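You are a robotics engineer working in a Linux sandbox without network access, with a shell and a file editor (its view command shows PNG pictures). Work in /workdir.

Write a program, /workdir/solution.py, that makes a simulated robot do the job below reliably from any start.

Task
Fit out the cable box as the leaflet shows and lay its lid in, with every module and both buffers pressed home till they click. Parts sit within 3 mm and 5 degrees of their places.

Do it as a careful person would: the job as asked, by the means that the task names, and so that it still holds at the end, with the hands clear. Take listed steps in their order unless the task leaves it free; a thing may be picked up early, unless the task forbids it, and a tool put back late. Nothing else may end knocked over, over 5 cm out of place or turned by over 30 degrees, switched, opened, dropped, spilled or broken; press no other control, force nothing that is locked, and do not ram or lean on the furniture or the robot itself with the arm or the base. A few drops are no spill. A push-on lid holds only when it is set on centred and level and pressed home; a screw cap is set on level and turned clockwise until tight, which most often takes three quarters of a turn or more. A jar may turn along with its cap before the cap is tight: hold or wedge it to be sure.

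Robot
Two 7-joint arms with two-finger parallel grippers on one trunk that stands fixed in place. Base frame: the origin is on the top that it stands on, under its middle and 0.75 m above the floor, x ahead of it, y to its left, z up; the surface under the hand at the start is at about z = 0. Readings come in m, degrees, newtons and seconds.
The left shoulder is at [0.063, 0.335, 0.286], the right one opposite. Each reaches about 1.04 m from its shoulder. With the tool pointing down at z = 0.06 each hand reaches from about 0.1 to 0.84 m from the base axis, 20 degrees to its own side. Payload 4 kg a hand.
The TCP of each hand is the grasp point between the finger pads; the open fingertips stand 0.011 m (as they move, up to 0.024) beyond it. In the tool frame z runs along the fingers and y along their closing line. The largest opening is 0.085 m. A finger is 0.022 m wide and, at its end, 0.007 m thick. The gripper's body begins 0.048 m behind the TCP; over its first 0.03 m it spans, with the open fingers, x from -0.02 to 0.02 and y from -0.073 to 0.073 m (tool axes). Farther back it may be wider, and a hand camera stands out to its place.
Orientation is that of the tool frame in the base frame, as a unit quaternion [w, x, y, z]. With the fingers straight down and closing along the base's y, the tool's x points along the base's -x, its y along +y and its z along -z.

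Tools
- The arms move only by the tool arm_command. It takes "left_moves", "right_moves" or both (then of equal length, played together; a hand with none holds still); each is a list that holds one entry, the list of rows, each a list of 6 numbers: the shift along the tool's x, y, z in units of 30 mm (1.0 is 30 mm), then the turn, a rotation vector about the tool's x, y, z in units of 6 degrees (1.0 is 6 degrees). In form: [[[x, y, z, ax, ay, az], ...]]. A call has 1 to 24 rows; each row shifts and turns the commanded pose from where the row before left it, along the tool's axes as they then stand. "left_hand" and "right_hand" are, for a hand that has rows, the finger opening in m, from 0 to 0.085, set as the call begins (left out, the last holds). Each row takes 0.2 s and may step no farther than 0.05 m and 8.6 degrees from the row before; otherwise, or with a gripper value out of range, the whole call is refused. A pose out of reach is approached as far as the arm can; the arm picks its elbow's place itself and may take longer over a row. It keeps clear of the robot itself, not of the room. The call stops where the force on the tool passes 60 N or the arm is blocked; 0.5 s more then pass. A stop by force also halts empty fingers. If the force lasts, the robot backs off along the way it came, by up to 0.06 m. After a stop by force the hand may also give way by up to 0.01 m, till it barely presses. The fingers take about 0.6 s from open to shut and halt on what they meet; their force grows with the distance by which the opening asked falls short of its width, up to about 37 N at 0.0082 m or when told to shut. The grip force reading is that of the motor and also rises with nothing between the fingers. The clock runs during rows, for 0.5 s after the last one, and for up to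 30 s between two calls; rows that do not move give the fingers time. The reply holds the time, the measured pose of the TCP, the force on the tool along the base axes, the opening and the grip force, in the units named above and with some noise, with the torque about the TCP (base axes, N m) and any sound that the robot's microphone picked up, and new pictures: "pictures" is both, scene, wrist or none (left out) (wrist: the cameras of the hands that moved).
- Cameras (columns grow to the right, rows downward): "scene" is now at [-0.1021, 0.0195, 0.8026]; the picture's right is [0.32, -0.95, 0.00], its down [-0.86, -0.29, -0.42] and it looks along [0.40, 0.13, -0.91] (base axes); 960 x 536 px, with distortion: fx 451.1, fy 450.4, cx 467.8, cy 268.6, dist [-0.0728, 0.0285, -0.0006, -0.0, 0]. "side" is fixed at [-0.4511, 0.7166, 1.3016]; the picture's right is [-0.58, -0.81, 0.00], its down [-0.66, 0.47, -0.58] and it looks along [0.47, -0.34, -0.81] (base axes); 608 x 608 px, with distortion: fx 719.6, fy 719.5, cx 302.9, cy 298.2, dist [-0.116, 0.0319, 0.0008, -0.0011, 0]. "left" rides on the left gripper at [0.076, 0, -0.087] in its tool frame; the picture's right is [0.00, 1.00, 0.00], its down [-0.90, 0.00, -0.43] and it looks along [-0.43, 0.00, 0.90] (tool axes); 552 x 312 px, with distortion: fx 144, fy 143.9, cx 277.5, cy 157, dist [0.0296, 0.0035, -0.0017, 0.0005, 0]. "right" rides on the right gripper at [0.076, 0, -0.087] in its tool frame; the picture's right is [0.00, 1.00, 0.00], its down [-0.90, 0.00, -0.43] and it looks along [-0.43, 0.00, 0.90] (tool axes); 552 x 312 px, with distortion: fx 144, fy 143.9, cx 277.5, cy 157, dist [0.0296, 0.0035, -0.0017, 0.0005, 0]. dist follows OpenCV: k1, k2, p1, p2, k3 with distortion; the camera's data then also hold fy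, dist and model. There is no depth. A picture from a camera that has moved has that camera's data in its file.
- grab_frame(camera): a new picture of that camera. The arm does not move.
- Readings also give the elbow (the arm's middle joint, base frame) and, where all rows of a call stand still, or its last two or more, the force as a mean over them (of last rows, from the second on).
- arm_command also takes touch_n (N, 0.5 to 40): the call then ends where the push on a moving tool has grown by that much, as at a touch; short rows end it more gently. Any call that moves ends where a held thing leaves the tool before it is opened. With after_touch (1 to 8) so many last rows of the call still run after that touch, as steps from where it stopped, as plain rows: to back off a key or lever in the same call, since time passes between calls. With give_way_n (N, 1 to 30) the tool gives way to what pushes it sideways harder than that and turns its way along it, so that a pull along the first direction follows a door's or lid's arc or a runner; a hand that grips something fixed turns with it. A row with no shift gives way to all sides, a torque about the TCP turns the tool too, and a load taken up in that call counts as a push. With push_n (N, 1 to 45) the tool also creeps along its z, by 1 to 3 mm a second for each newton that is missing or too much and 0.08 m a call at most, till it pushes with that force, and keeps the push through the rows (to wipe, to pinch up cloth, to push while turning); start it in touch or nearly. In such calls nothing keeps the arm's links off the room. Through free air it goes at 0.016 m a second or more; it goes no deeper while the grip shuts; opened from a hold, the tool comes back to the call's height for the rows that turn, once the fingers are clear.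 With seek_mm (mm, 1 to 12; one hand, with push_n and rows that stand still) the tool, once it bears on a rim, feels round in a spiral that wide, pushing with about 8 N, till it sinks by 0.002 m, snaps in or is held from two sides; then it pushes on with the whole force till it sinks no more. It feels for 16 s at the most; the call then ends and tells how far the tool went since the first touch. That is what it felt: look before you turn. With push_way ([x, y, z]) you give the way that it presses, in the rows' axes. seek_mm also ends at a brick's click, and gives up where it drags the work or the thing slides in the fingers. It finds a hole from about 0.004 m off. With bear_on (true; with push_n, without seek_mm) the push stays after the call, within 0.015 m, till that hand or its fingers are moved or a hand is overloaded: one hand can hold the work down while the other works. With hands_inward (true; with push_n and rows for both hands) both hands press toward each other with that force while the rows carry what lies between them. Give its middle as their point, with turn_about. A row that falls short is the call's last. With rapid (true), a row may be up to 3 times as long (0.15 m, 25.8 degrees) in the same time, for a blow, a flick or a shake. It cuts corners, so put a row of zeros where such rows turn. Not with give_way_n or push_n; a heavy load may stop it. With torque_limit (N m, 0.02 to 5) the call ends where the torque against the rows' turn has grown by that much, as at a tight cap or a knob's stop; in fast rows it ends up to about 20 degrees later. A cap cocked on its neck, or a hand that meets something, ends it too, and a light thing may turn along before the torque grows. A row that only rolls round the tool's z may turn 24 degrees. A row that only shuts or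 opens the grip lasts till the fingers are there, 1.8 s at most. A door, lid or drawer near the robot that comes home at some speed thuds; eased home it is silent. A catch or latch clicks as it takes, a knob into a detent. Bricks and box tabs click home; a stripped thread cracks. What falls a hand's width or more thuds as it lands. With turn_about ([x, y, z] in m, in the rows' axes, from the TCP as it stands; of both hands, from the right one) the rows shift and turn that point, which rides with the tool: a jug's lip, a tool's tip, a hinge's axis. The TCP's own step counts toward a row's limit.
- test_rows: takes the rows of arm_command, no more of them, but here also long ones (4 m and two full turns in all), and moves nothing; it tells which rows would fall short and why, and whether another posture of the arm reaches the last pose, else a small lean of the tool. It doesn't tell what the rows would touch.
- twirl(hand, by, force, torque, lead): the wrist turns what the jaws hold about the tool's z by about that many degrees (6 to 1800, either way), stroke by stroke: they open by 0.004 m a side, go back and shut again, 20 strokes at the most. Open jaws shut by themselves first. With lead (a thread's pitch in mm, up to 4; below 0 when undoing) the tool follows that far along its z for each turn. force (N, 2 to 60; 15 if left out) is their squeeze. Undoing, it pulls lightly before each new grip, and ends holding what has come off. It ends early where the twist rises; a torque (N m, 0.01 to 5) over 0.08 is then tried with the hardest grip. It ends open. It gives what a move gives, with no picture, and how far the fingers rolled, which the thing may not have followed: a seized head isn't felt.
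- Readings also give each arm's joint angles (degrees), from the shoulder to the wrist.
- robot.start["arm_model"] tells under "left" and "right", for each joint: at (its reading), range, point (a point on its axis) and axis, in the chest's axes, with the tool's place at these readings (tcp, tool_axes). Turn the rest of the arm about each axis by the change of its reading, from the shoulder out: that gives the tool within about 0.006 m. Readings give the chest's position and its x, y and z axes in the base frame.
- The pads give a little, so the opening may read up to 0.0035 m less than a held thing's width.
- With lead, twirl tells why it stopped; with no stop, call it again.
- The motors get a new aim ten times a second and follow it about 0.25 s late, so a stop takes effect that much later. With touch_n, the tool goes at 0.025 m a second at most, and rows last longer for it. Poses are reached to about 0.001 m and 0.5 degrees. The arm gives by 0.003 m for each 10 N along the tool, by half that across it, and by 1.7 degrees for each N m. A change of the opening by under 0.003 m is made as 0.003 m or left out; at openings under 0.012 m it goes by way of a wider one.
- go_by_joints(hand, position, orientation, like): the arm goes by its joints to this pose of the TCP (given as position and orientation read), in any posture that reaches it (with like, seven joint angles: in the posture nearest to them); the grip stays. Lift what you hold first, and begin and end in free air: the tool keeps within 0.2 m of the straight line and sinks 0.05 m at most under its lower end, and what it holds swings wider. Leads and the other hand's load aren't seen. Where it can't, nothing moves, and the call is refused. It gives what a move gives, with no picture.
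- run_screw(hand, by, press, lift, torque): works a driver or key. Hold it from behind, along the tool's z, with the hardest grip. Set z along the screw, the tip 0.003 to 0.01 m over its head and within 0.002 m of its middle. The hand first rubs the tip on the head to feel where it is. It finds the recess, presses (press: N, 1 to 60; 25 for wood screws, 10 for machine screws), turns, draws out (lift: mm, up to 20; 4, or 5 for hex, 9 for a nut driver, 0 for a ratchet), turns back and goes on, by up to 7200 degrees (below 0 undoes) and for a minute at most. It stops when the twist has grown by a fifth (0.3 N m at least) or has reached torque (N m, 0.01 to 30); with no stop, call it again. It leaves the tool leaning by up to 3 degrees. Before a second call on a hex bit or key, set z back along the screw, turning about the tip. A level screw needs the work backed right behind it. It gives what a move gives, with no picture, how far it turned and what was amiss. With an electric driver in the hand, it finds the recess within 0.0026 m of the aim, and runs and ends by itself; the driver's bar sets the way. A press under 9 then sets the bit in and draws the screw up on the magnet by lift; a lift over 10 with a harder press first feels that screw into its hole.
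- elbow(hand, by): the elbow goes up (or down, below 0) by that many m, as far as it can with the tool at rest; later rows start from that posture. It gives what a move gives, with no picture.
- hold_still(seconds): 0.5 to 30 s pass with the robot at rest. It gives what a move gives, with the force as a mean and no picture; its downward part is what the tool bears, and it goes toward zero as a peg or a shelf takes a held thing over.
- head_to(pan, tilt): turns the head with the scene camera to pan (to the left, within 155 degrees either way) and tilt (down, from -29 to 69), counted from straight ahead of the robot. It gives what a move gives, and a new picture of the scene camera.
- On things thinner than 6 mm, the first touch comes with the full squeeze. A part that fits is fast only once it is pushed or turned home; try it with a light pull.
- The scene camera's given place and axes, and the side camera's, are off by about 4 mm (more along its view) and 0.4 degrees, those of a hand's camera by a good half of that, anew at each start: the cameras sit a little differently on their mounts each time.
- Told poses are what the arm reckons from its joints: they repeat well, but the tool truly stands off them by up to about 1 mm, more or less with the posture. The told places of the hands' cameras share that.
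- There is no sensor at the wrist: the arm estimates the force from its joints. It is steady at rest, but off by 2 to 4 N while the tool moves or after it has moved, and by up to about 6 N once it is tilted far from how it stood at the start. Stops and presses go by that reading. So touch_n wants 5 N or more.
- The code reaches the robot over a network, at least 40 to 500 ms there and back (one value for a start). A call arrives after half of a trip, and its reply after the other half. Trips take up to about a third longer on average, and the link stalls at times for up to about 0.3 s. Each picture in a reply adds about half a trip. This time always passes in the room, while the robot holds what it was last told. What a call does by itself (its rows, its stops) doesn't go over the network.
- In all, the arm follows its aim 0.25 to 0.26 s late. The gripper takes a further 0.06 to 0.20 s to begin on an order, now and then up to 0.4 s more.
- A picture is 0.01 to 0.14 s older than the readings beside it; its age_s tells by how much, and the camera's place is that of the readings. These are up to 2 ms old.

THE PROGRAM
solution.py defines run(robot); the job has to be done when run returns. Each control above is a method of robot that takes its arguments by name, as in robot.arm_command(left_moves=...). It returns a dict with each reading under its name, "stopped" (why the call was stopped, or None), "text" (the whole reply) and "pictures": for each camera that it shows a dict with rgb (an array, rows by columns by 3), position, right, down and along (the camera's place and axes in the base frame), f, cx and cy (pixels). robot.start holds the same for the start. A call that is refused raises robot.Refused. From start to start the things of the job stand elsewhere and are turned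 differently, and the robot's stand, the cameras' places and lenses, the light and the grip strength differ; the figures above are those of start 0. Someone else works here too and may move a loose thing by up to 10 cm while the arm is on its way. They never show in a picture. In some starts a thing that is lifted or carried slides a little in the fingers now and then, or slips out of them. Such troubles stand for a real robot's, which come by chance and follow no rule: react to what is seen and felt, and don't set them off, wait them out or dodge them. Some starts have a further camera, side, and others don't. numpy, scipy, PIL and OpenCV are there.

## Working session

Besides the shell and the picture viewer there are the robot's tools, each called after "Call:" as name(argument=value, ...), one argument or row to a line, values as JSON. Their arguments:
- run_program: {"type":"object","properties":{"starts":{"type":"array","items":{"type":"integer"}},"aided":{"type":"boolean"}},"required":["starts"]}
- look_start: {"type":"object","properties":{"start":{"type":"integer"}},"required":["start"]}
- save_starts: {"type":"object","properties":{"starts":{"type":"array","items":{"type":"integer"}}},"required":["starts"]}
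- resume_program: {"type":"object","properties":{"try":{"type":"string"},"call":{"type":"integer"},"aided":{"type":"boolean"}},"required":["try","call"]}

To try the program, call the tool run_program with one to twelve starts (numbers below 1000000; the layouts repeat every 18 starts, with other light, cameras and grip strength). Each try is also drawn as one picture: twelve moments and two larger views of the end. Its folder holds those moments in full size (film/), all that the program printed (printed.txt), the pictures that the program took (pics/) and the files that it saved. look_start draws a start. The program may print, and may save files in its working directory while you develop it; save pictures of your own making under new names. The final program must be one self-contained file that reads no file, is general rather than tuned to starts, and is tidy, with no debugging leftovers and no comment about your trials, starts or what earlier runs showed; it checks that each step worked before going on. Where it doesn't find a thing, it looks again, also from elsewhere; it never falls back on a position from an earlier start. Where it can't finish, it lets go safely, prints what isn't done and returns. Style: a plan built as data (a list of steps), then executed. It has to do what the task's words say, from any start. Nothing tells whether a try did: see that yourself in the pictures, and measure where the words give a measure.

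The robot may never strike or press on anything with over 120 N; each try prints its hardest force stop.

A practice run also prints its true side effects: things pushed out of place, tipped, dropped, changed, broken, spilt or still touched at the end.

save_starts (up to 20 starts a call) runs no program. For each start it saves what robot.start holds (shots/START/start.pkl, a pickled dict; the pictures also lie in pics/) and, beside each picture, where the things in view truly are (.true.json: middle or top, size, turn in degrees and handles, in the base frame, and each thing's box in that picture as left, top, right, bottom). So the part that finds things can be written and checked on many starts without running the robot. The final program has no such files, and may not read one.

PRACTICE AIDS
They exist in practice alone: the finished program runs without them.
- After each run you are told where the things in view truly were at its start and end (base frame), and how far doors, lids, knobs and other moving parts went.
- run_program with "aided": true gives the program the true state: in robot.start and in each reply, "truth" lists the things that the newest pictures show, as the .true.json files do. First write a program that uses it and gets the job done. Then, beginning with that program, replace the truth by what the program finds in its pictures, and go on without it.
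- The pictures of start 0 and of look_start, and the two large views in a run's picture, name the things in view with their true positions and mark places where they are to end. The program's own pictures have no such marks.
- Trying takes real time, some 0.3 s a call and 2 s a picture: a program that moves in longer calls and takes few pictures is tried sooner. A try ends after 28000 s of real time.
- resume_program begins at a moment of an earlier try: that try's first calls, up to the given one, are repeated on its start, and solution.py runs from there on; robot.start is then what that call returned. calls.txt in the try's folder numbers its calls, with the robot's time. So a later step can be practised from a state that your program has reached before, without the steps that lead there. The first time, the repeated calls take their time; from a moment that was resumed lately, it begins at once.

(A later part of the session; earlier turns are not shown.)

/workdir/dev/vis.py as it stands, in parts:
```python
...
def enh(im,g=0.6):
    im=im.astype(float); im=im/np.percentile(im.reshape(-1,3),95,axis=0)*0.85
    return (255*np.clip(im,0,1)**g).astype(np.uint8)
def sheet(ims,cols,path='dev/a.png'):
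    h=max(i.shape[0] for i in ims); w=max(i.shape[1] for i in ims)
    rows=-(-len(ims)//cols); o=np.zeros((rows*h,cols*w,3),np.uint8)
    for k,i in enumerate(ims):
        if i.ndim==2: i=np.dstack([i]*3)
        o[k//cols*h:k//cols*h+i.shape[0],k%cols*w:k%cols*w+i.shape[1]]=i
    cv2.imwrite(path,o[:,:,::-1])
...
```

```bash
cd /workdir && ls && ls src dev runs
```

```text
dev
pics
runs
shots
solution.py
src
start0
dev:
a.png
b.png
ba.py
ba0.pkl
ba1.py
base0.py
exp3.py
exp_common.py
grid0.png
grid1.png
grid2.png
leaf.py
lg.sh
t1.py
vis.py

runs:
002_start4
003_start0
004_start0
006_start0
007_start0
008_start0
009_start0
010_start0
011_start0
012_start12
012_start2
012_start3
012_start5
012_start6
012_start7

src:
10_geometry.py
40_chain.py
```

```bash
cd /workdir && cat src/10_geometry.py src/40_chain.py && cat dev/vis.py
```

```text
"""Fit out the cable box as its leaflet shows and lay the lid in.

Lengths are in metres and angles in degrees; tables of sizes are written in millimetres.
A pose is a 4 x 4 matrix in the robot's base frame.
"""
import itertools
from dataclasses import dataclass, field

import cv2
import numpy as np
from scipy import ndimage
from scipy.spatial.transform import Rotation

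MM = 0.001
HANDS = ("left", "right")


class Trouble(Exception):
    """A piece of work did not go as planned."""


# ---------------------------------------------------------------- poses

def pose(place=(0, 0, 0), axes=None):
    matrix = np.eye(4)
    matrix[:3, 3] = place
    if axes is not None:
        matrix[:3, :3] = axes
    return matrix


def shift(x=0.0, y=0.0, z=0.0):
    return pose((x, y, z))


def turn(x=0.0, y=0.0, z=0.0):
    return pose(axes=cv2.Rodrigues(np.radians([x, y, z]))[0])


def inverse(frame):
    return pose(-frame[:3, :3].T @ frame[:3, 3], frame[:3, :3].T)


def carry(frame, points):
    """Points given in a frame, as seen from outside it."""
    return np.asarray(points) @ frame[:3, :3].T + frame[:3, 3]


def within(frame, points):
    """Points given outside a frame, as seen from inside it."""
    return (np.asarray(points) - frame[:3, 3]) @ frame[:3, :3]


def raised(frame, height):
    return shift(z=height) @ frame


def twist(first, second):
    """The turn from one pose to another, as a rotation vector in the axes of the first."""
    return Rotation.from_matrix(first[:3, :3].T @ second[:3, :3]).as_rotvec(degrees=True)


def apart(first, second):
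    return float(np.linalg.norm(first[:3, 3] - second[:3, 3]))


def between(first, second, step, angle):
    """Poses along the straight way from the first pose (left out) to the second."""
    spin = twist(first, second)
    count = int(max(1, np.ceil(apart(first, second) / step), np.ceil(np.linalg.norm(spin) / angle)))
    return [pose(first[:3, 3] + (second[:3, 3] - first[:3, 3]) * share, (first @ turn(*spin * share))[:3, :3])
            for share in np.arange(1, count + 1) / count]


def heading(vector):
    return float(np.degrees(np.arctan2(vector[1], vector[0])))


def wrapped(angle, period=360.0):
    return (angle + period / 2) % period - period / 2


def unit(vectors):
    return vectors / (np.linalg.norm(vectors, axis=-1, keepdims=True) + 1e-12)


def spins(axis, angles):
    """Rotation matrices about one axis, for many angles in radians."""
    cross = np.cross(np.eye(3), axis)
    angles = np.asarray(angles)[..., None, None]
    return np.eye(3) + np.sin(angles) * cross + (1 - np.cos(angles)) * (cross @ cross)
# ---------------------------------------------------------------- arm kinematics

class Chain:
    """Forward and inverse kinematics of one arm, for many postures at once."""

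    def __init__(self, model, chest):
        self.limits = np.array(model["range"], float)
        self.points = carry(chest, model["point"])
        self.axes = unit(np.array(model["axis"]) @ chest[:3, :3].T)
        self.tool = chest @ pose(model["tcp"], Rotation.from_matrix(np.transpose(model["tool_axes"])).as_matrix())
        tools, points, axes = self.forward(-np.array([model["at"]]))
        self.tool, self.points, self.axes = tools[0], points[0], axes[0]
        self.signs = np.sign(self.axes[np.arange(7), [2, 1, 2, 1, 2, 1, 2]])
        self.shoulder = np.append(self.points[0, :2], self.points[1, 2])
        self.upper, self.fore = np.diff(self.points[[1, 3, 5], 2])
        self.hand = self.tool[2, 3] - self.points[5, 2]

    def forward(self, postures):
        """Tool poses, joint places and joint axes for rows of joint angles."""
        count = len(postures)
        axes, place = np.tile(np.eye(3), (count, 1, 1)), np.zeros((count, 3))
        joints, ways = [], []
        for point, axis, angles in zip(self.points, self.axes, np.radians(postures).T):
            joints.append(axes @ point + place)
            ways.append(axes @ axis)
            axes = axes @ spins(axis, angles)
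            place = joints[-1] - axes @ point
        moved = np.tile(np.eye(4), (count, 1, 1))
        moved[:, :3, :3], moved[:, :3, 3] = axes, place
        return moved @ self.tool, np.stack(joints, 1), np.stack(ways, 1)

    def solve(self, tools, swivel=0.0, bend=1):
        """Postures for tool poses with the upper arm rolled by swivel, and how far each is from a joint's end."""
        tools = np.asarray(tools)
        wrist = tools[:, :3, 3] - self.hand * tools[:, :3, 2] - self.shoulder
        fold = ((wrist ** 2).sum(1) - self.upper ** 2 - self.fore ** 2) / (2 * self.upper * self.fore)
        elbow = np.arccos(np.clip(fold, -0.95, 0.995))
        roll = np.full(len(tools), np.radians(swivel))
        out, aside = self.fore * np.sin(elbow) * np.cos(roll), self.fore * np.sin(elbow) * np.sin(roll)
        along = self.upper + self.fore * np.cos(elbow)
        lean = np.arccos(np.clip(wrist[:, 2] / np.hypot(out, along), -1, 1)) - np.arctan2(out, along)
        swing = np.arctan2(wrist[:, 1], wrist[:, 0]) - np.arctan2(aside, out * np.cos(lean) + along * np.sin(lean))
        postures = np.degrees(np.column_stack([swing, lean, roll, elbow] + [0 * roll] * 3)) * self.signs
        moving = [0, 1, 3]
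        for _ in range(4):
            _, joints, ways = self.forward(postures)
            miss = wrist + self.shoulder - joints[:, 5]
            levers = np.cross(ways[:, moving], joints[:, 5:6] - joints[:, moving])
            step = np.linalg.solve(levers @ levers.transpose(0, 2, 1) + 1e-5 * np.eye(3), levers @ miss[..., None])
            postures[:, moving] += np.clip(np.degrees(step[..., 0]), -10, 10)
        straight, joints, _ = self.forward(postures)
        reached = np.linalg.norm(wrist + self.shoulder - joints[:, 5], axis=1) < MM
        rest = self.tool[:3, :3] @ straight[:, :3, :3].transpose(0, 2, 1) @ tools[:, :3, :3] @ self.tool[:3, :3].T
        postures[:, 4:] = self.signs[4:] * np.degrees(np.column_stack([
            np.arctan2(bend * rest[:, 1, 2], bend * rest[:, 0, 2]),
            bend * np.arccos(np.clip(rest[:, 2, 2], -1, 1)),
            np.arctan2(bend * rest[:, 2, 1], -bend * rest[:, 2, 0])]))
        postures = wrapped(postures)
        return postures, np.where(reached, self.slack(postures), -1.0)

    def slack(self, postures):
        return np.minimum(postures - self.limits[:, 0], self.limits[:, 1] - postures).min(-1)
import numpy as np, cv2, pickle
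def project(pic,P):
    P=np.asarray(P,float)-pic['position']
    z=P@np.asarray(pic['along']); x=P@np.asarray(pic['right'])/z; y=P@np.asarray(pic['down'])/z
    k1,k2,p1,p2,k3=pic['dist']; r2=x*x+y*y; k=1+k1*r2+k2*r2*r2+k3*r2**3
    xd=x*k+2*p1*x*y+p2*(r2+2*x*x); yd=y*k+p1*(r2+2*y*y)+2*p2*x*y
    u=pic['f']*xd+pic['cx']; v=pic['fy']*yd+pic['cy']
    bad=(z<=0.01)|(r2>8)
    return np.stack([np.where(bad,-1e3,u),np.where(bad,-1e3,v)],-1)
def rect(pic,c,ex,ey,w,h,res):
    U,V=np.meshgrid((np.arange(int(w/res))+.5)*res-w/2,(np.arange(int(h/res))+.5)*res-h/2)
    P=np.asarray(c)+U[...,None]*np.asarray(ex)+V[...,None]*np.asarray(ey)
    uv=project(pic,P).astype(np.float32)
    return cv2.remap(pic['rgb'],uv[...,0],uv[...,1],cv2.INTER_CUBIC),uv
def enh(im,g=0.6):
    im=im.astype(float); im=im/np.percentile(im.reshape(-1,3),95,axis=0)*0.85
    return (255*np.clip(im,0,1)**g).astype(np.uint8)
def sheet(ims,cols,path='dev/a.png'):
    h=max(i.shape[0] for i in ims); w=max(i.shape[1] for i in ims)
    rows=-(-len(ims)//cols); o=np.zeros((rows*h,cols*w,3),np.uint8)
    for k,i in enumerate(ims):
        if i.ndim==2: i=np.dstack([i]*3)
        o[k//cols*h:k//cols*h+i.shape[0],k%cols*w:k%cols*w+i.shape[1]]=i
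    cv2.imwrite(path,o[:,:,::-1])
def crop(pic,P,r=40,z=5,g=0.6,label=None):
    u,v=project(pic,P)
    M=np.array([[z,0,z*(r-u)],[0,z,z*(r-v)]],float)
    o=cv2.warpAffine(enh(pic['rgb'],g),M,(int(2*r*z),int(2*r*z)),flags=cv2.INTER_CUBIC)
    if label is not None: cv2.putText(o,str(label),(3,16),0,0.55,(255,255,0),1)
    return o
def gridview(pic,c,yaw,z,x0,x1,y0,y1,res=0.0002,g=0.7,step=10):
    a=np.radians(yaw); ex=np.array([np.cos(a),np.sin(a),0]); ey=np.array([-np.sin(a),np.cos(a),0])
    cc=np.array([c[0],c[1],z])+ex*(x0+x1)/2000+ey*(y0+y1)/2000
    p=dict(pic); p['rgb']=enh(pic['rgb'],g)
    im,_=rect(p,cc,ex,-ey,(x1-x0)/1000,(y1-y0)/1000,res)
    for x in range(-(-x0//step)*step,x1,step):
        u=int((x-x0)/1000/res); cv2.putText(im,str(x),(u-10,10),0,0.35,(255,0,0),1)
        for y in range(-(-y0//step)*step,y1,step):
            v=int((y1-y)/1000/res); cv2.circle(im,(u,v),1,(255,0,0),-1)
            if x==-(-x0//step)*step: cv2.putText(im,str(y),(0,v+4),0,0.35,(255,0,0),1)
    return im
```

```bash
cd /workdir && cat dev/base0.py dev/exp_common.py dev/ba.py && cat dev/ba1.py | head -80
```

```text
import numpy as np, pickle
from scipy.spatial.transform import Rotation as Rot
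def q2R(q): return Rot.from_quat([q[1],q[2],q[3],q[0]]).as_matrix()
def Rz(d): return Rot.from_euler('z',d,degrees=True).as_matrix()
def Ry(d): return Rot.from_euler('y',d,degrees=True).as_matrix()
def Rx(d): return Rot.from_euler('x',d,degrees=True).as_matrix()
DOWN=np.diag([-1.,1,-1])
CAM=np.array([0.076,0,-0.087])
class B:
    def __init__(s,robot):
        s.r=robot; s.last=robot.start; s.shots=[]; s.cmd={h:s.pose(h) for h in ('left','right')}; s.log=open('log.txt','w')
    def say(s,*a): print(*a,file=s.log,flush=True)
    def pose(s,h): return np.array(s.last[h+'_position']),q2R(s.last[h+'_orientation'])
    def rows(s,h,p,R,step=0.045,p0=None,R0=None,turn=8):
        if p0 is None: p0,R0=s.cmd[h]
        p=np.array(p,float)
        rv=Rot.from_matrix(R0.T@R).as_rotvec(degrees=True)
        n=int(max(1,np.ceil(np.linalg.norm(p-p0)/step),np.ceil(np.linalg.norm(rv)/turn)))
        rows=[]
        for i in range(n):
            Ri=R0@Rot.from_rotvec(rv*i/n,degrees=True).as_matrix()
            rows.append(list(map(float,[*(Ri.T@(p-p0)/n/0.03),*(rv/n/6)])))
        return rows
    def move(s,h,p,R,step=0.045,still=0,grip=None,**kw):
        rows=s.rows(h,p,R,step)+[[0.]*6]*still; p=np.array(p,float)
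        if grip is not None: kw[h+'_hand']=grip
        for i in range(0,len(rows),24):
            s.last=s.r.arm_command(**{h+'_moves':[rows[i:i+24]]},**kw)
            if s.last['stopped']: break
        p1,R1=s.pose(h)
        s.cmd[h]=(p,R) if not s.last['stopped'] and np.linalg.norm(p1-p)<0.005 else (p1,R1)
        s.say('move',h,np.round(p,4),'err',np.round((p1-p)*1000,1),np.round(Rot.from_matrix(R1.T@R).as_rotvec(degrees=True),2),s.last['stopped'],s.last[h+'_joint angles'],s.last[h+'_ft_force'],s.last[h+'_grip_width'],s.last['t'],s.extra())
        return s.last
    def extra(s):
        return [l for l in s.last['text'].split('\n') if not l.startswith(('left','right','t:','chest','head'))]
    def snap(s,c,tag=''):
        r=s.r.grab_frame(camera=c); pic=r['pictures'][c]
        if c in ('left','right'): pic['tool']=s.pose(c); pic['width']=s.last[c+'_grip_width']
        pic['q']={h:s.last[h+'_joint angles'] for h in ('left','right')}; pic['tools']={h:s.pose(h) for h in ('left','right')}
        s.shots.append((tag,c,pic,r.get('truth'))); return r
    def save(s): pickle.dump(s.shots,open('shots.pkl','wb'))
    def gj(b,h,p,R,sw=0,bend=1):
        d=b.r.start
        if not hasattr(b,'C'): b.C={k:Chain(d['arm_model'][k],pose(d['chest position'],np.transpose(d['chest axes']))) for k in HANDS}
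        like,sl=b.C[h].solve([pose(p,R)],sw,bend); t=b.last['t']; q=Rot.from_matrix(R).as_quat()
        try: b.last=b.r.go_by_joints(hand=h,position=list(map(float,p)),orientation=[float(q[3]),*map(float,q[:3])],like=like[0].tolist())
        except b.r.Refused as e: b.say('refused',e,like.round(0),sl); return
        b.cmd[h]=(np.array(p,float),R)
        b.say('gj',like[0].round(1),b.last[h+'_joint angles'],b.last[h+'_position'],round(b.last['t']-t,1),b.last['stopped'],b.extra())
def tip(w): return -0.033+np.sqrt(0.05715**2-(w/2-0.0055)**2)
class X(B):
    def say(s,*a): print(*a,file=s.log,flush=True)
    def truth(s,*names):
        r=s.snap('scene')
        for t in r['truth']:
            if any(n in t['name'] for n in names): s.say('  T',t['name'],t['centre'],t['yaw'],t['tilt'],t['foot_top_z'])
    def rep(s,h,what):
        l=s.last; s.say('  R',what,l[h+'_position'],l[h+'_ft_force'],l[h+'_torque'],l[h+'_grip_width'],l[h+'_grip_force'],l['t'],s.extra())
    def still(s,h,n=3,grip=None,**kw):
        if grip is not None: kw[h+'_hand']=grip
        s.last=s.r.arm_command(**{h+'_moves':[[[0.]*6]*n]},**kw)
        if 'push_n' in kw: s.cmd[h]=(s.pose(h)[0],s.cmd[h][1])
    def best(s,h,p,yaws):
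        d=s.r.start
        if not hasattr(s,'C'): s.C={k:Chain(d['arm_model'][k],pose(d['chest position'],np.transpose(d['chest axes']))) for k in HANDS}
        q,sl=s.C[h].solve([pose(p,Rz(y)@DOWN) for y in yaws]); return yaws[np.abs(q[:,6]).argmin()]
    def pick(s,h,x,y,yaw,z,w,op,grip=0.0):
        yaw=s.best(h,[x,y,0.1],[yaw,yaw+180]); R=Rz(yaw)@DOWN
        s.gj(h,[x,y,0.2],R); s.move(h,[x,y,z+0.05],R,grip=op); s.move(h,[x,y,z+tip(w)],R,step=0.01,still=1); s.still(h,2,grip=grip); s.rep(h,'gripped')
        s.move(h,[x,y,0.2],R,step=0.025,still=2); s.rep(h,'lifted'); s.snap(h,'held')
BOX=pose([0.1958,0.1214,0],Rz(-90.4))
import sys; sys.path.insert(0,'dev')
from vis import *; from base0 import *
from scipy.optimize import least_squares
def rectl(x0,x1,y0,y1,z): 
    c=[(x0,y0,z),(x1,y0,z),(x1,y1,z),(x0,y1,z)]; return [(c[i],c[(i+1)%4]) for i in range(4)]
def boxe(x0,x1,y0,y1,z0,z1): return rectl(x0,x1,y0,y1,z0)+rectl(x0,x1,y0,y1,z1)+[((x,y,z0),(x,y,z1)) for x in(x0,x1) for y in (y0,y1)]
def circ(x,y,z,r,n=12): 
    a=np.arange(n+1)*2*np.pi/n; r=r/np.cos(np.pi/n); P=np.c_[x+r*np.cos(a),y+r*np.sin(a),a*0+z]; return [(P[i],P[i+1]) for i in range(n)]
def m_box(d):
    E=boxe(-d['bx'],d['bx'],-d['by'],d['by'],0,d['bh']); del E[7],E[5]
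    S=[(-160,160,-62.5,62.5,0,3),(-160,160,-62.5,-59.5,0,58),(-160,160,59.5,62.5,0,58)]
    for s in(-1,1):
        for t in (-1,1):
            E+=[((s*d['bx'],t*d['ny'],d['bh']),(s*d['bx'],t*d['by'],d['bh'])),((s*(d['bx']-1.5),t*d['ny'],d['nz']),(s*(d['bx']-1.5),t*d['ny'],d['bh']))]
            S+=[(*sorted((s*157,s*160)),*sorted((t*16,t*62.5)),0,58)]
        E+=[((s*d['bx'],-d['ny'],d['nz']),(s*d['bx'],d['ny'],d['nz']))]; S+=[(*sorted((s*157,s*160)),-16,16,0,d['nz'])]
    E+=rectl(-d['cx'],d['cx'],d['cy0']-d['cy'],d['cy0']+d['cy'],d['cz'])
    for i in range(-2,3): E+=rectl(i*d['pitch']-d['hx'],i*d['pitch']+d['hx'],d['hy0']-d['hy'],d['hy0']+d['hy'],d['cz'])
    E+=rectl(-d['lx'],d['lx'],d['ly0'],d['ly1'],d['lz'])
    S+=[(-138,138,-14,38,0,d['cz']-0.1)]
    return E,S
def m_frame(d):
    X,Y,H=d['fx'],d['fy'],d['fh']
    E=[((-X,Y,H),(X,Y,H)),((-d['fix'],d['fiy'],H),(d['fix'],d['fiy'],H)),((-152,d['fly'],d['flz']),(152,d['fly'],d['flz'])),((-152,d['fr0'],d['frz']),(152,d['fr0'],d['frz'])),((-152,d['fr1'],d['frz']),(152,d['fr1'],d['frz']))]
    S=[(-152,152,-70,-53,12,d['frz']-.1),(-152,152,53,70,12,18)]
    for s in(-1,1):
        E+=[((s*X,-Y,H),(s*X,Y,H)),((s*X,-Y,H),(s*d['fbx'],-Y,H)),((s*X,d['fby'],H),(s*d['fbx'],d['fby'],H)),((s*d['fbx'],-Y,H),(s*d['fbx'],d['fby'],H)),((s*d['fix'],d['fby'],H),(s*d['fix'],d['fiy'],H)),((s*d['flx'],d['fby'],d['flz']),(s*d['flx'],d['fly'],d['flz']))]
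        E+=rectl(s*d['tx0'],s*d['tx1'],-50,d['ty'],d['tz'])[1:]+circ(s*d['ox'],d['oy'],d['tz'],d['or'])
        S+=[(*sorted((s*153,s*168)),-70,70,12,18)]
    return E,S
def m_lid(d): return rectl(-d['dx'],d['dx'],-d['dy'],d['dy'],d['dz']),[]
def m_mod(d):
    h=d['mh']; return boxe(-h,h,-h,h,d['mz0'],d['mz1'])+rectl(-d['mx'],d['mx'],-d['my'],d['my'],0)+boxe(-d['mx'],d['mx'],-d['my'],d['my'],0,d['mz0'])[8:],[(-h,h,-h,h,d['mz0'],d['mz1']),(-d['mx'],d['mx'],-d['my'],d['my'],0,d['mz0'])]
def m_grom(d):
    a,b,c,w,h=d['gx'],d['gy'],d['gs'],d['gw'],d['gh']
    P=[(-a,-b),(-c,-b),(-c,-w),(c,-w),(c,-b),(a,-b),(a,b),(c,b),(c,w),(-c,w),(-c,b),(-a,b)]
    E=[((*P[i],z),(*P[(i+1)%12],z)) for i in range(12) for z in (0,h) if z or i in(0,4,5,6,10,11)]+[((*P[i],0),(*P[i],h)) for i in (0,5,6,11)]
    return E,[(-a,-c,-b,b,0,h),(c,a,-b,b,0,h),(-c-1,c+1,-w,w,4,h)]
D=dict(bx=160,by=62.5,bh=58,ny=15,nz=32,cx=138,cy0=12,cy=26,cz=23,pitch=54,hx=20.3,hy=18.3,hy0=12,lx=30,ly0=-52,ly1=-30,lz=3,
 fx=168,fy=70.5,fh=22,fix=160,fiy=61.5,fly=52.5,flz=19,flx=152.5,fr0=-70.5,fr1=-52.5,frz=19,fbx=152.5,fby=-41.5,tx0=120,tx1=149,ty=-25,tz=6,ox=130,oy=-35,**{'or':3.1},
 dx=159,dy=50.5,dz=3,mh=22.5,mz0=17,mz1=33,mx=20,my=18,gx=6,gy=19,gs=2,gw=14.5,gh=30)
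def corrected(pic,c):
    R=np.c_[pic['right'],pic['down'],pic['along']]; R2=R@Rot.from_rotvec(c[3:6],degrees=True).as_matrix()
    p=dict(pic); p['position']=pic['position']+R@c[:3]/1000; p['right'],p['down'],p['along']=R2.T
    if len(c)>6: p['f']=pic['f']*(1+c[6]/100); p['fy']=pic['fy']*(1+c[6]/100)
    return p
def hidden(P,C,S):
    hid=np.zeros(len(P),bool); Dv=C-P; Dv=Dv/np.linalg.norm(Dv,axis=1)[:,None]; Dv[np.abs(Dv)<1e-9]=1e-9
    for s in S:
        lo=np.array(s[0::2])+.15; hi=np.array(s[1::2])-.15
        a=(lo-P)/Dv; b=(hi-P)/Dv; t0=np.minimum(a,b).max(1); t1=np.maximum(a,b).min(1)
        hid|=(t1>t0)&(t1>0)
    return hid
def measure(img,uv,n,r):
    t=np.c_[-n[:,1],n[:,0]]; k=np.arange(-r-1,r+1.01,0.5)
    Q=uv[:,None,None]+n[:,None,None]*k[None,:,None,None]+t[:,None,None]*np.array([-1.5,-.5,.5,1.5])[None,None,:,None]
    Q=Q.astype(np.float32).reshape(len(uv),-1,2)
    V=cv2.remap(img,Q[...,0],Q[...,1],cv2.INTER_LINEAR).reshape(len(uv),len(k),4,3).mean(2)
    G=np.linalg.norm(V[:,3:]-V[:,:-3],axis=2); kk=(k[3:]+k[:-3])/2
    pk=(G[:,1:-1]>=G[:,2:])&(G[:,1:-1]>G[:,:-2])
    sc=np.where(pk,G[:,1:-1]*np.exp(-.5*(kk[1:-1]/r)**2),0); j=sc.argmax(1)+1; i=np.arange(len(uv))
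    a,b,c=G[i,j-1],G[i,j],G[i,j+1]
    return kk[j]+0.5*0.5*(a-c)/np.minimum(a-2*b+c,-1e-6),np.where(sc.max(1)>0,b,0)
def run(S,OB,free,D=D,stages=(5,3,2,1.5,1.5),zmax=0.25,foc=True,z0=0):
    names=list(free); masks={}
    for h in('left','right'):
        m=np.ones((312,552),np.uint8); m[172:]=0; masks[h]=m
    x=np.r_[np.zeros(14),np.ravel([o[1] for o in OB]),[D[k] for k in names],z0].astype(float); x00=x.copy()
    def un(x):
        d=dict(D); d.update(zip(names,x[14+3*len(OB):-1])); return {'left':x[:7],'right':x[7:14]},x[14:14+3*len(OB)].reshape(-1,3),d
    def world(P,o,x): return (P@Rz(o[2]).T+[o[0],o[1],z0])/1000
    for si,r in enumerate(stages):
        cal,po,d=un(x); obs=[]
        for vi,(tag,h,pic,_) in enumerate(S):
            if h not in cal or pic['position'][2]>zmax: continue
            p=corrected(pic,cal[h]); img=pic['rgb'].astype(np.float32)
            for oi,(mf,_) in enumerate(OB):
                E,So=mf(d); E=np.array(E,float); L=np.linalg.norm(E[:,1]-E[:,0],axis=1); N=np.maximum(1,(L/5).astype(int))
                ei=np.repeat(np.arange(len(E)),N); t=np.concatenate([(np.arange(n)+.5)/n for n in N])[:,None]
                P=E[ei,0]*(1-t)+E[ei,1]*t; T=(E[ei,1]-E[ei,0])/L[ei,None]
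                W=world(P,po[oi],x); uv=project(p,W); tt=project(p,world(P+T,po[oi],x))-uv; ln=np.linalg.norm(tt,axis=1)+1e-9
                C=(p['position']*1000-[po[oi][0],po[oi][1],x[-1]])@Rz(po[oi][2])
                ok=(uv[:,0]>8)&(uv[:,0]<544)&(uv[:,1]>8)&(uv[:,1]<172)&(ln>0.45)&~hidden(P,C,So)&(np.linalg.norm(P-C,axis=1)<230)
                for oj,(mg,_) in enumerate(OB):
                    if oj!=oi and ok.any():
                        f=lambda Q:(Q*1000-[po[oj][0],po[oj][1],x[-1]])@Rz(po[oj][2]); ok&=~hidden(f(W),f(p['position']),mg(d)[1])
                if ok.sum()<5: continue
                n=np.c_[-tt[ok,1],tt[ok,0]]/ln[ok,None]; off,g=measure(img,uv[ok],n,r); gd=g>14
                if gd.sum()>3: obs.append((vi,oi,ei[ok][gd],t[ok][gd],(uv[ok]+n*off[:,None])[gd],n[gd]))
        def res(x):
            cal,po,d=un(x); Es={mf:np.array(mf(d)[0],float) for mf in {o[0] for o in OB}}; out=[]; ps={}
            for vi,oi,ei,t,q,n in obs:
                if vi not in ps: ps[vi]=corrected(S[vi][2],cal[S[vi][1]])
                E=Es[OB[oi][0]]; out.append(((project(ps[vi],world(E[ei,0]*(1-t)+E[ei,1]*t,po[oi],x))-q)*n).sum(1))
            w=np.r_[[.1]*3,[1]*3,1 if foc and si>1 else 1e4,[.1]*3,[1]*3,1 if foc and si>1 else 1e4,[.01]*(3*len(OB)),[0.05 if si>0 else 1e3]*len(names),0.1]
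            return np.concatenate(out+[(x-x00)*w])
        o=least_squares(res,x,loss='soft_l1' if si<3 else 'cauchy',f_scale=0.4,max_nfev=8); x=o.x
        print('stage',r,len(o.fun),'mad',np.median(np.abs(o.fun)).round(3))
    cal,po,d=un(x)
    print({k:v.round(2).tolist() for k,v in cal.items()},'z',x[-1].round(2)); print(po.round(1).tolist()); print({k:round(float(d[k]),2) for k in names})
    return cal,po,d
if __name__=='__main__':
    S=pickle.load(open('runs/004_start0/shots.pkl','rb'))
    OB=[(m_box,(196,121,-90)),(m_frame,(349,359,-89)),(m_lid,(366,-49,-89)),(m_grom,(369,630,25)),(m_mod,(166,-104,101)),(m_mod,(267,-87,-129)),(m_mod,(189,-295,66)),(m_mod,(144,-212,-127)),(m_mod,(48,156,176))]
    r=run(S,OB,list(D)); pickle.dump(r,open('dev/ba0.pkl','wb'))
from ba import *
S=pickle.load(open('runs/004_start0/shots.pkl','rb'))
D.update(cx=140,pitch=55,hx=20.9,hy=18.6,ly0=-50,flz=18,frz=18,fly=51.5,flx=152,fbx=152,tz=5,mz1=33)
OB=[(m_box,(196,121,-90)),(m_frame,(349,359,-89)),(m_lid,(366,-49,-89)),(m_grom,(369,630,25)),(m_mod,(166,-104,101)),(m_mod,(267,-87,-129)),(m_mod,(189,-295,66)),(m_mod,(144,-212,-127)),(m_mod,(48,156,176))]
r=run(S,OB,[k for k in D if k not in('bh','fh')],foc=False); pickle.dump(r,open('dev/ba0.pkl','wb'))
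```

View /workdir/start0/pics/000_scene.png

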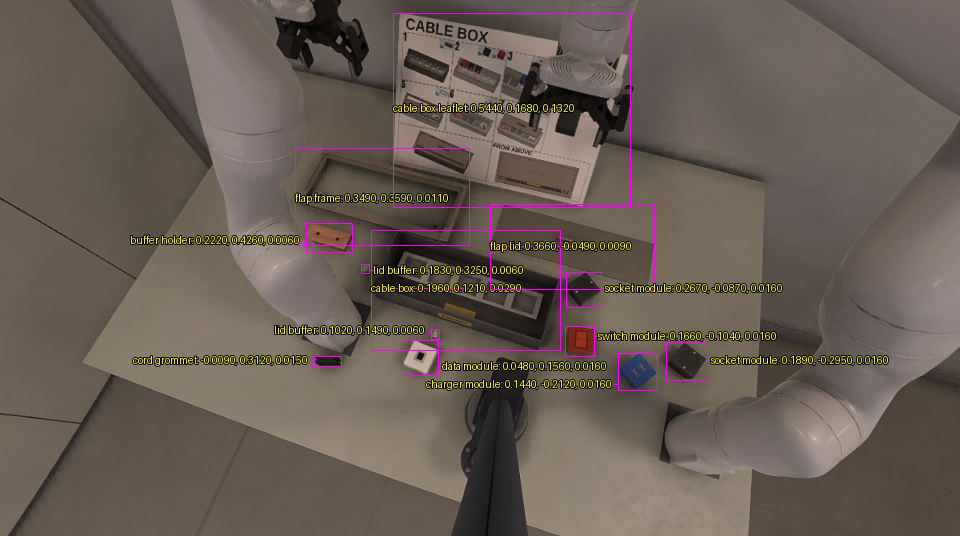

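```bash
cd /workdir && cat > dev/show_starts.py <<'E'
import sys,pickle,cv2,numpy as np
sys.path.insert(0,'dev')
from vis import *
ims=[]
for n in map(int,sys.argv[2:]):
    s=pickle.load(open(f'shots/{n}/start.pkl','rb'))
    p=s['pictures'].get(sys.argv[1])
    if p is None: continue
    im=cv2.resize(enh(p['rgb'],0.8),None,fx=640/max(p['rgb'].shape[1],p['rgb'].shape[0]*1.5),fy=640/max(p['rgb'].shape[1],p['rgb'].shape[0]*1.5),interpolation=cv2.INTER_AREA)
    cv2.putText(im,str(n),(3,16),0,0.6,(255,255,0),2)
    ims.append(im)
sheet(ims,3)
E
python dev/show_starts.py scene 1 2 3 4 5 6 7 8 9
```

```text
(no output)
```

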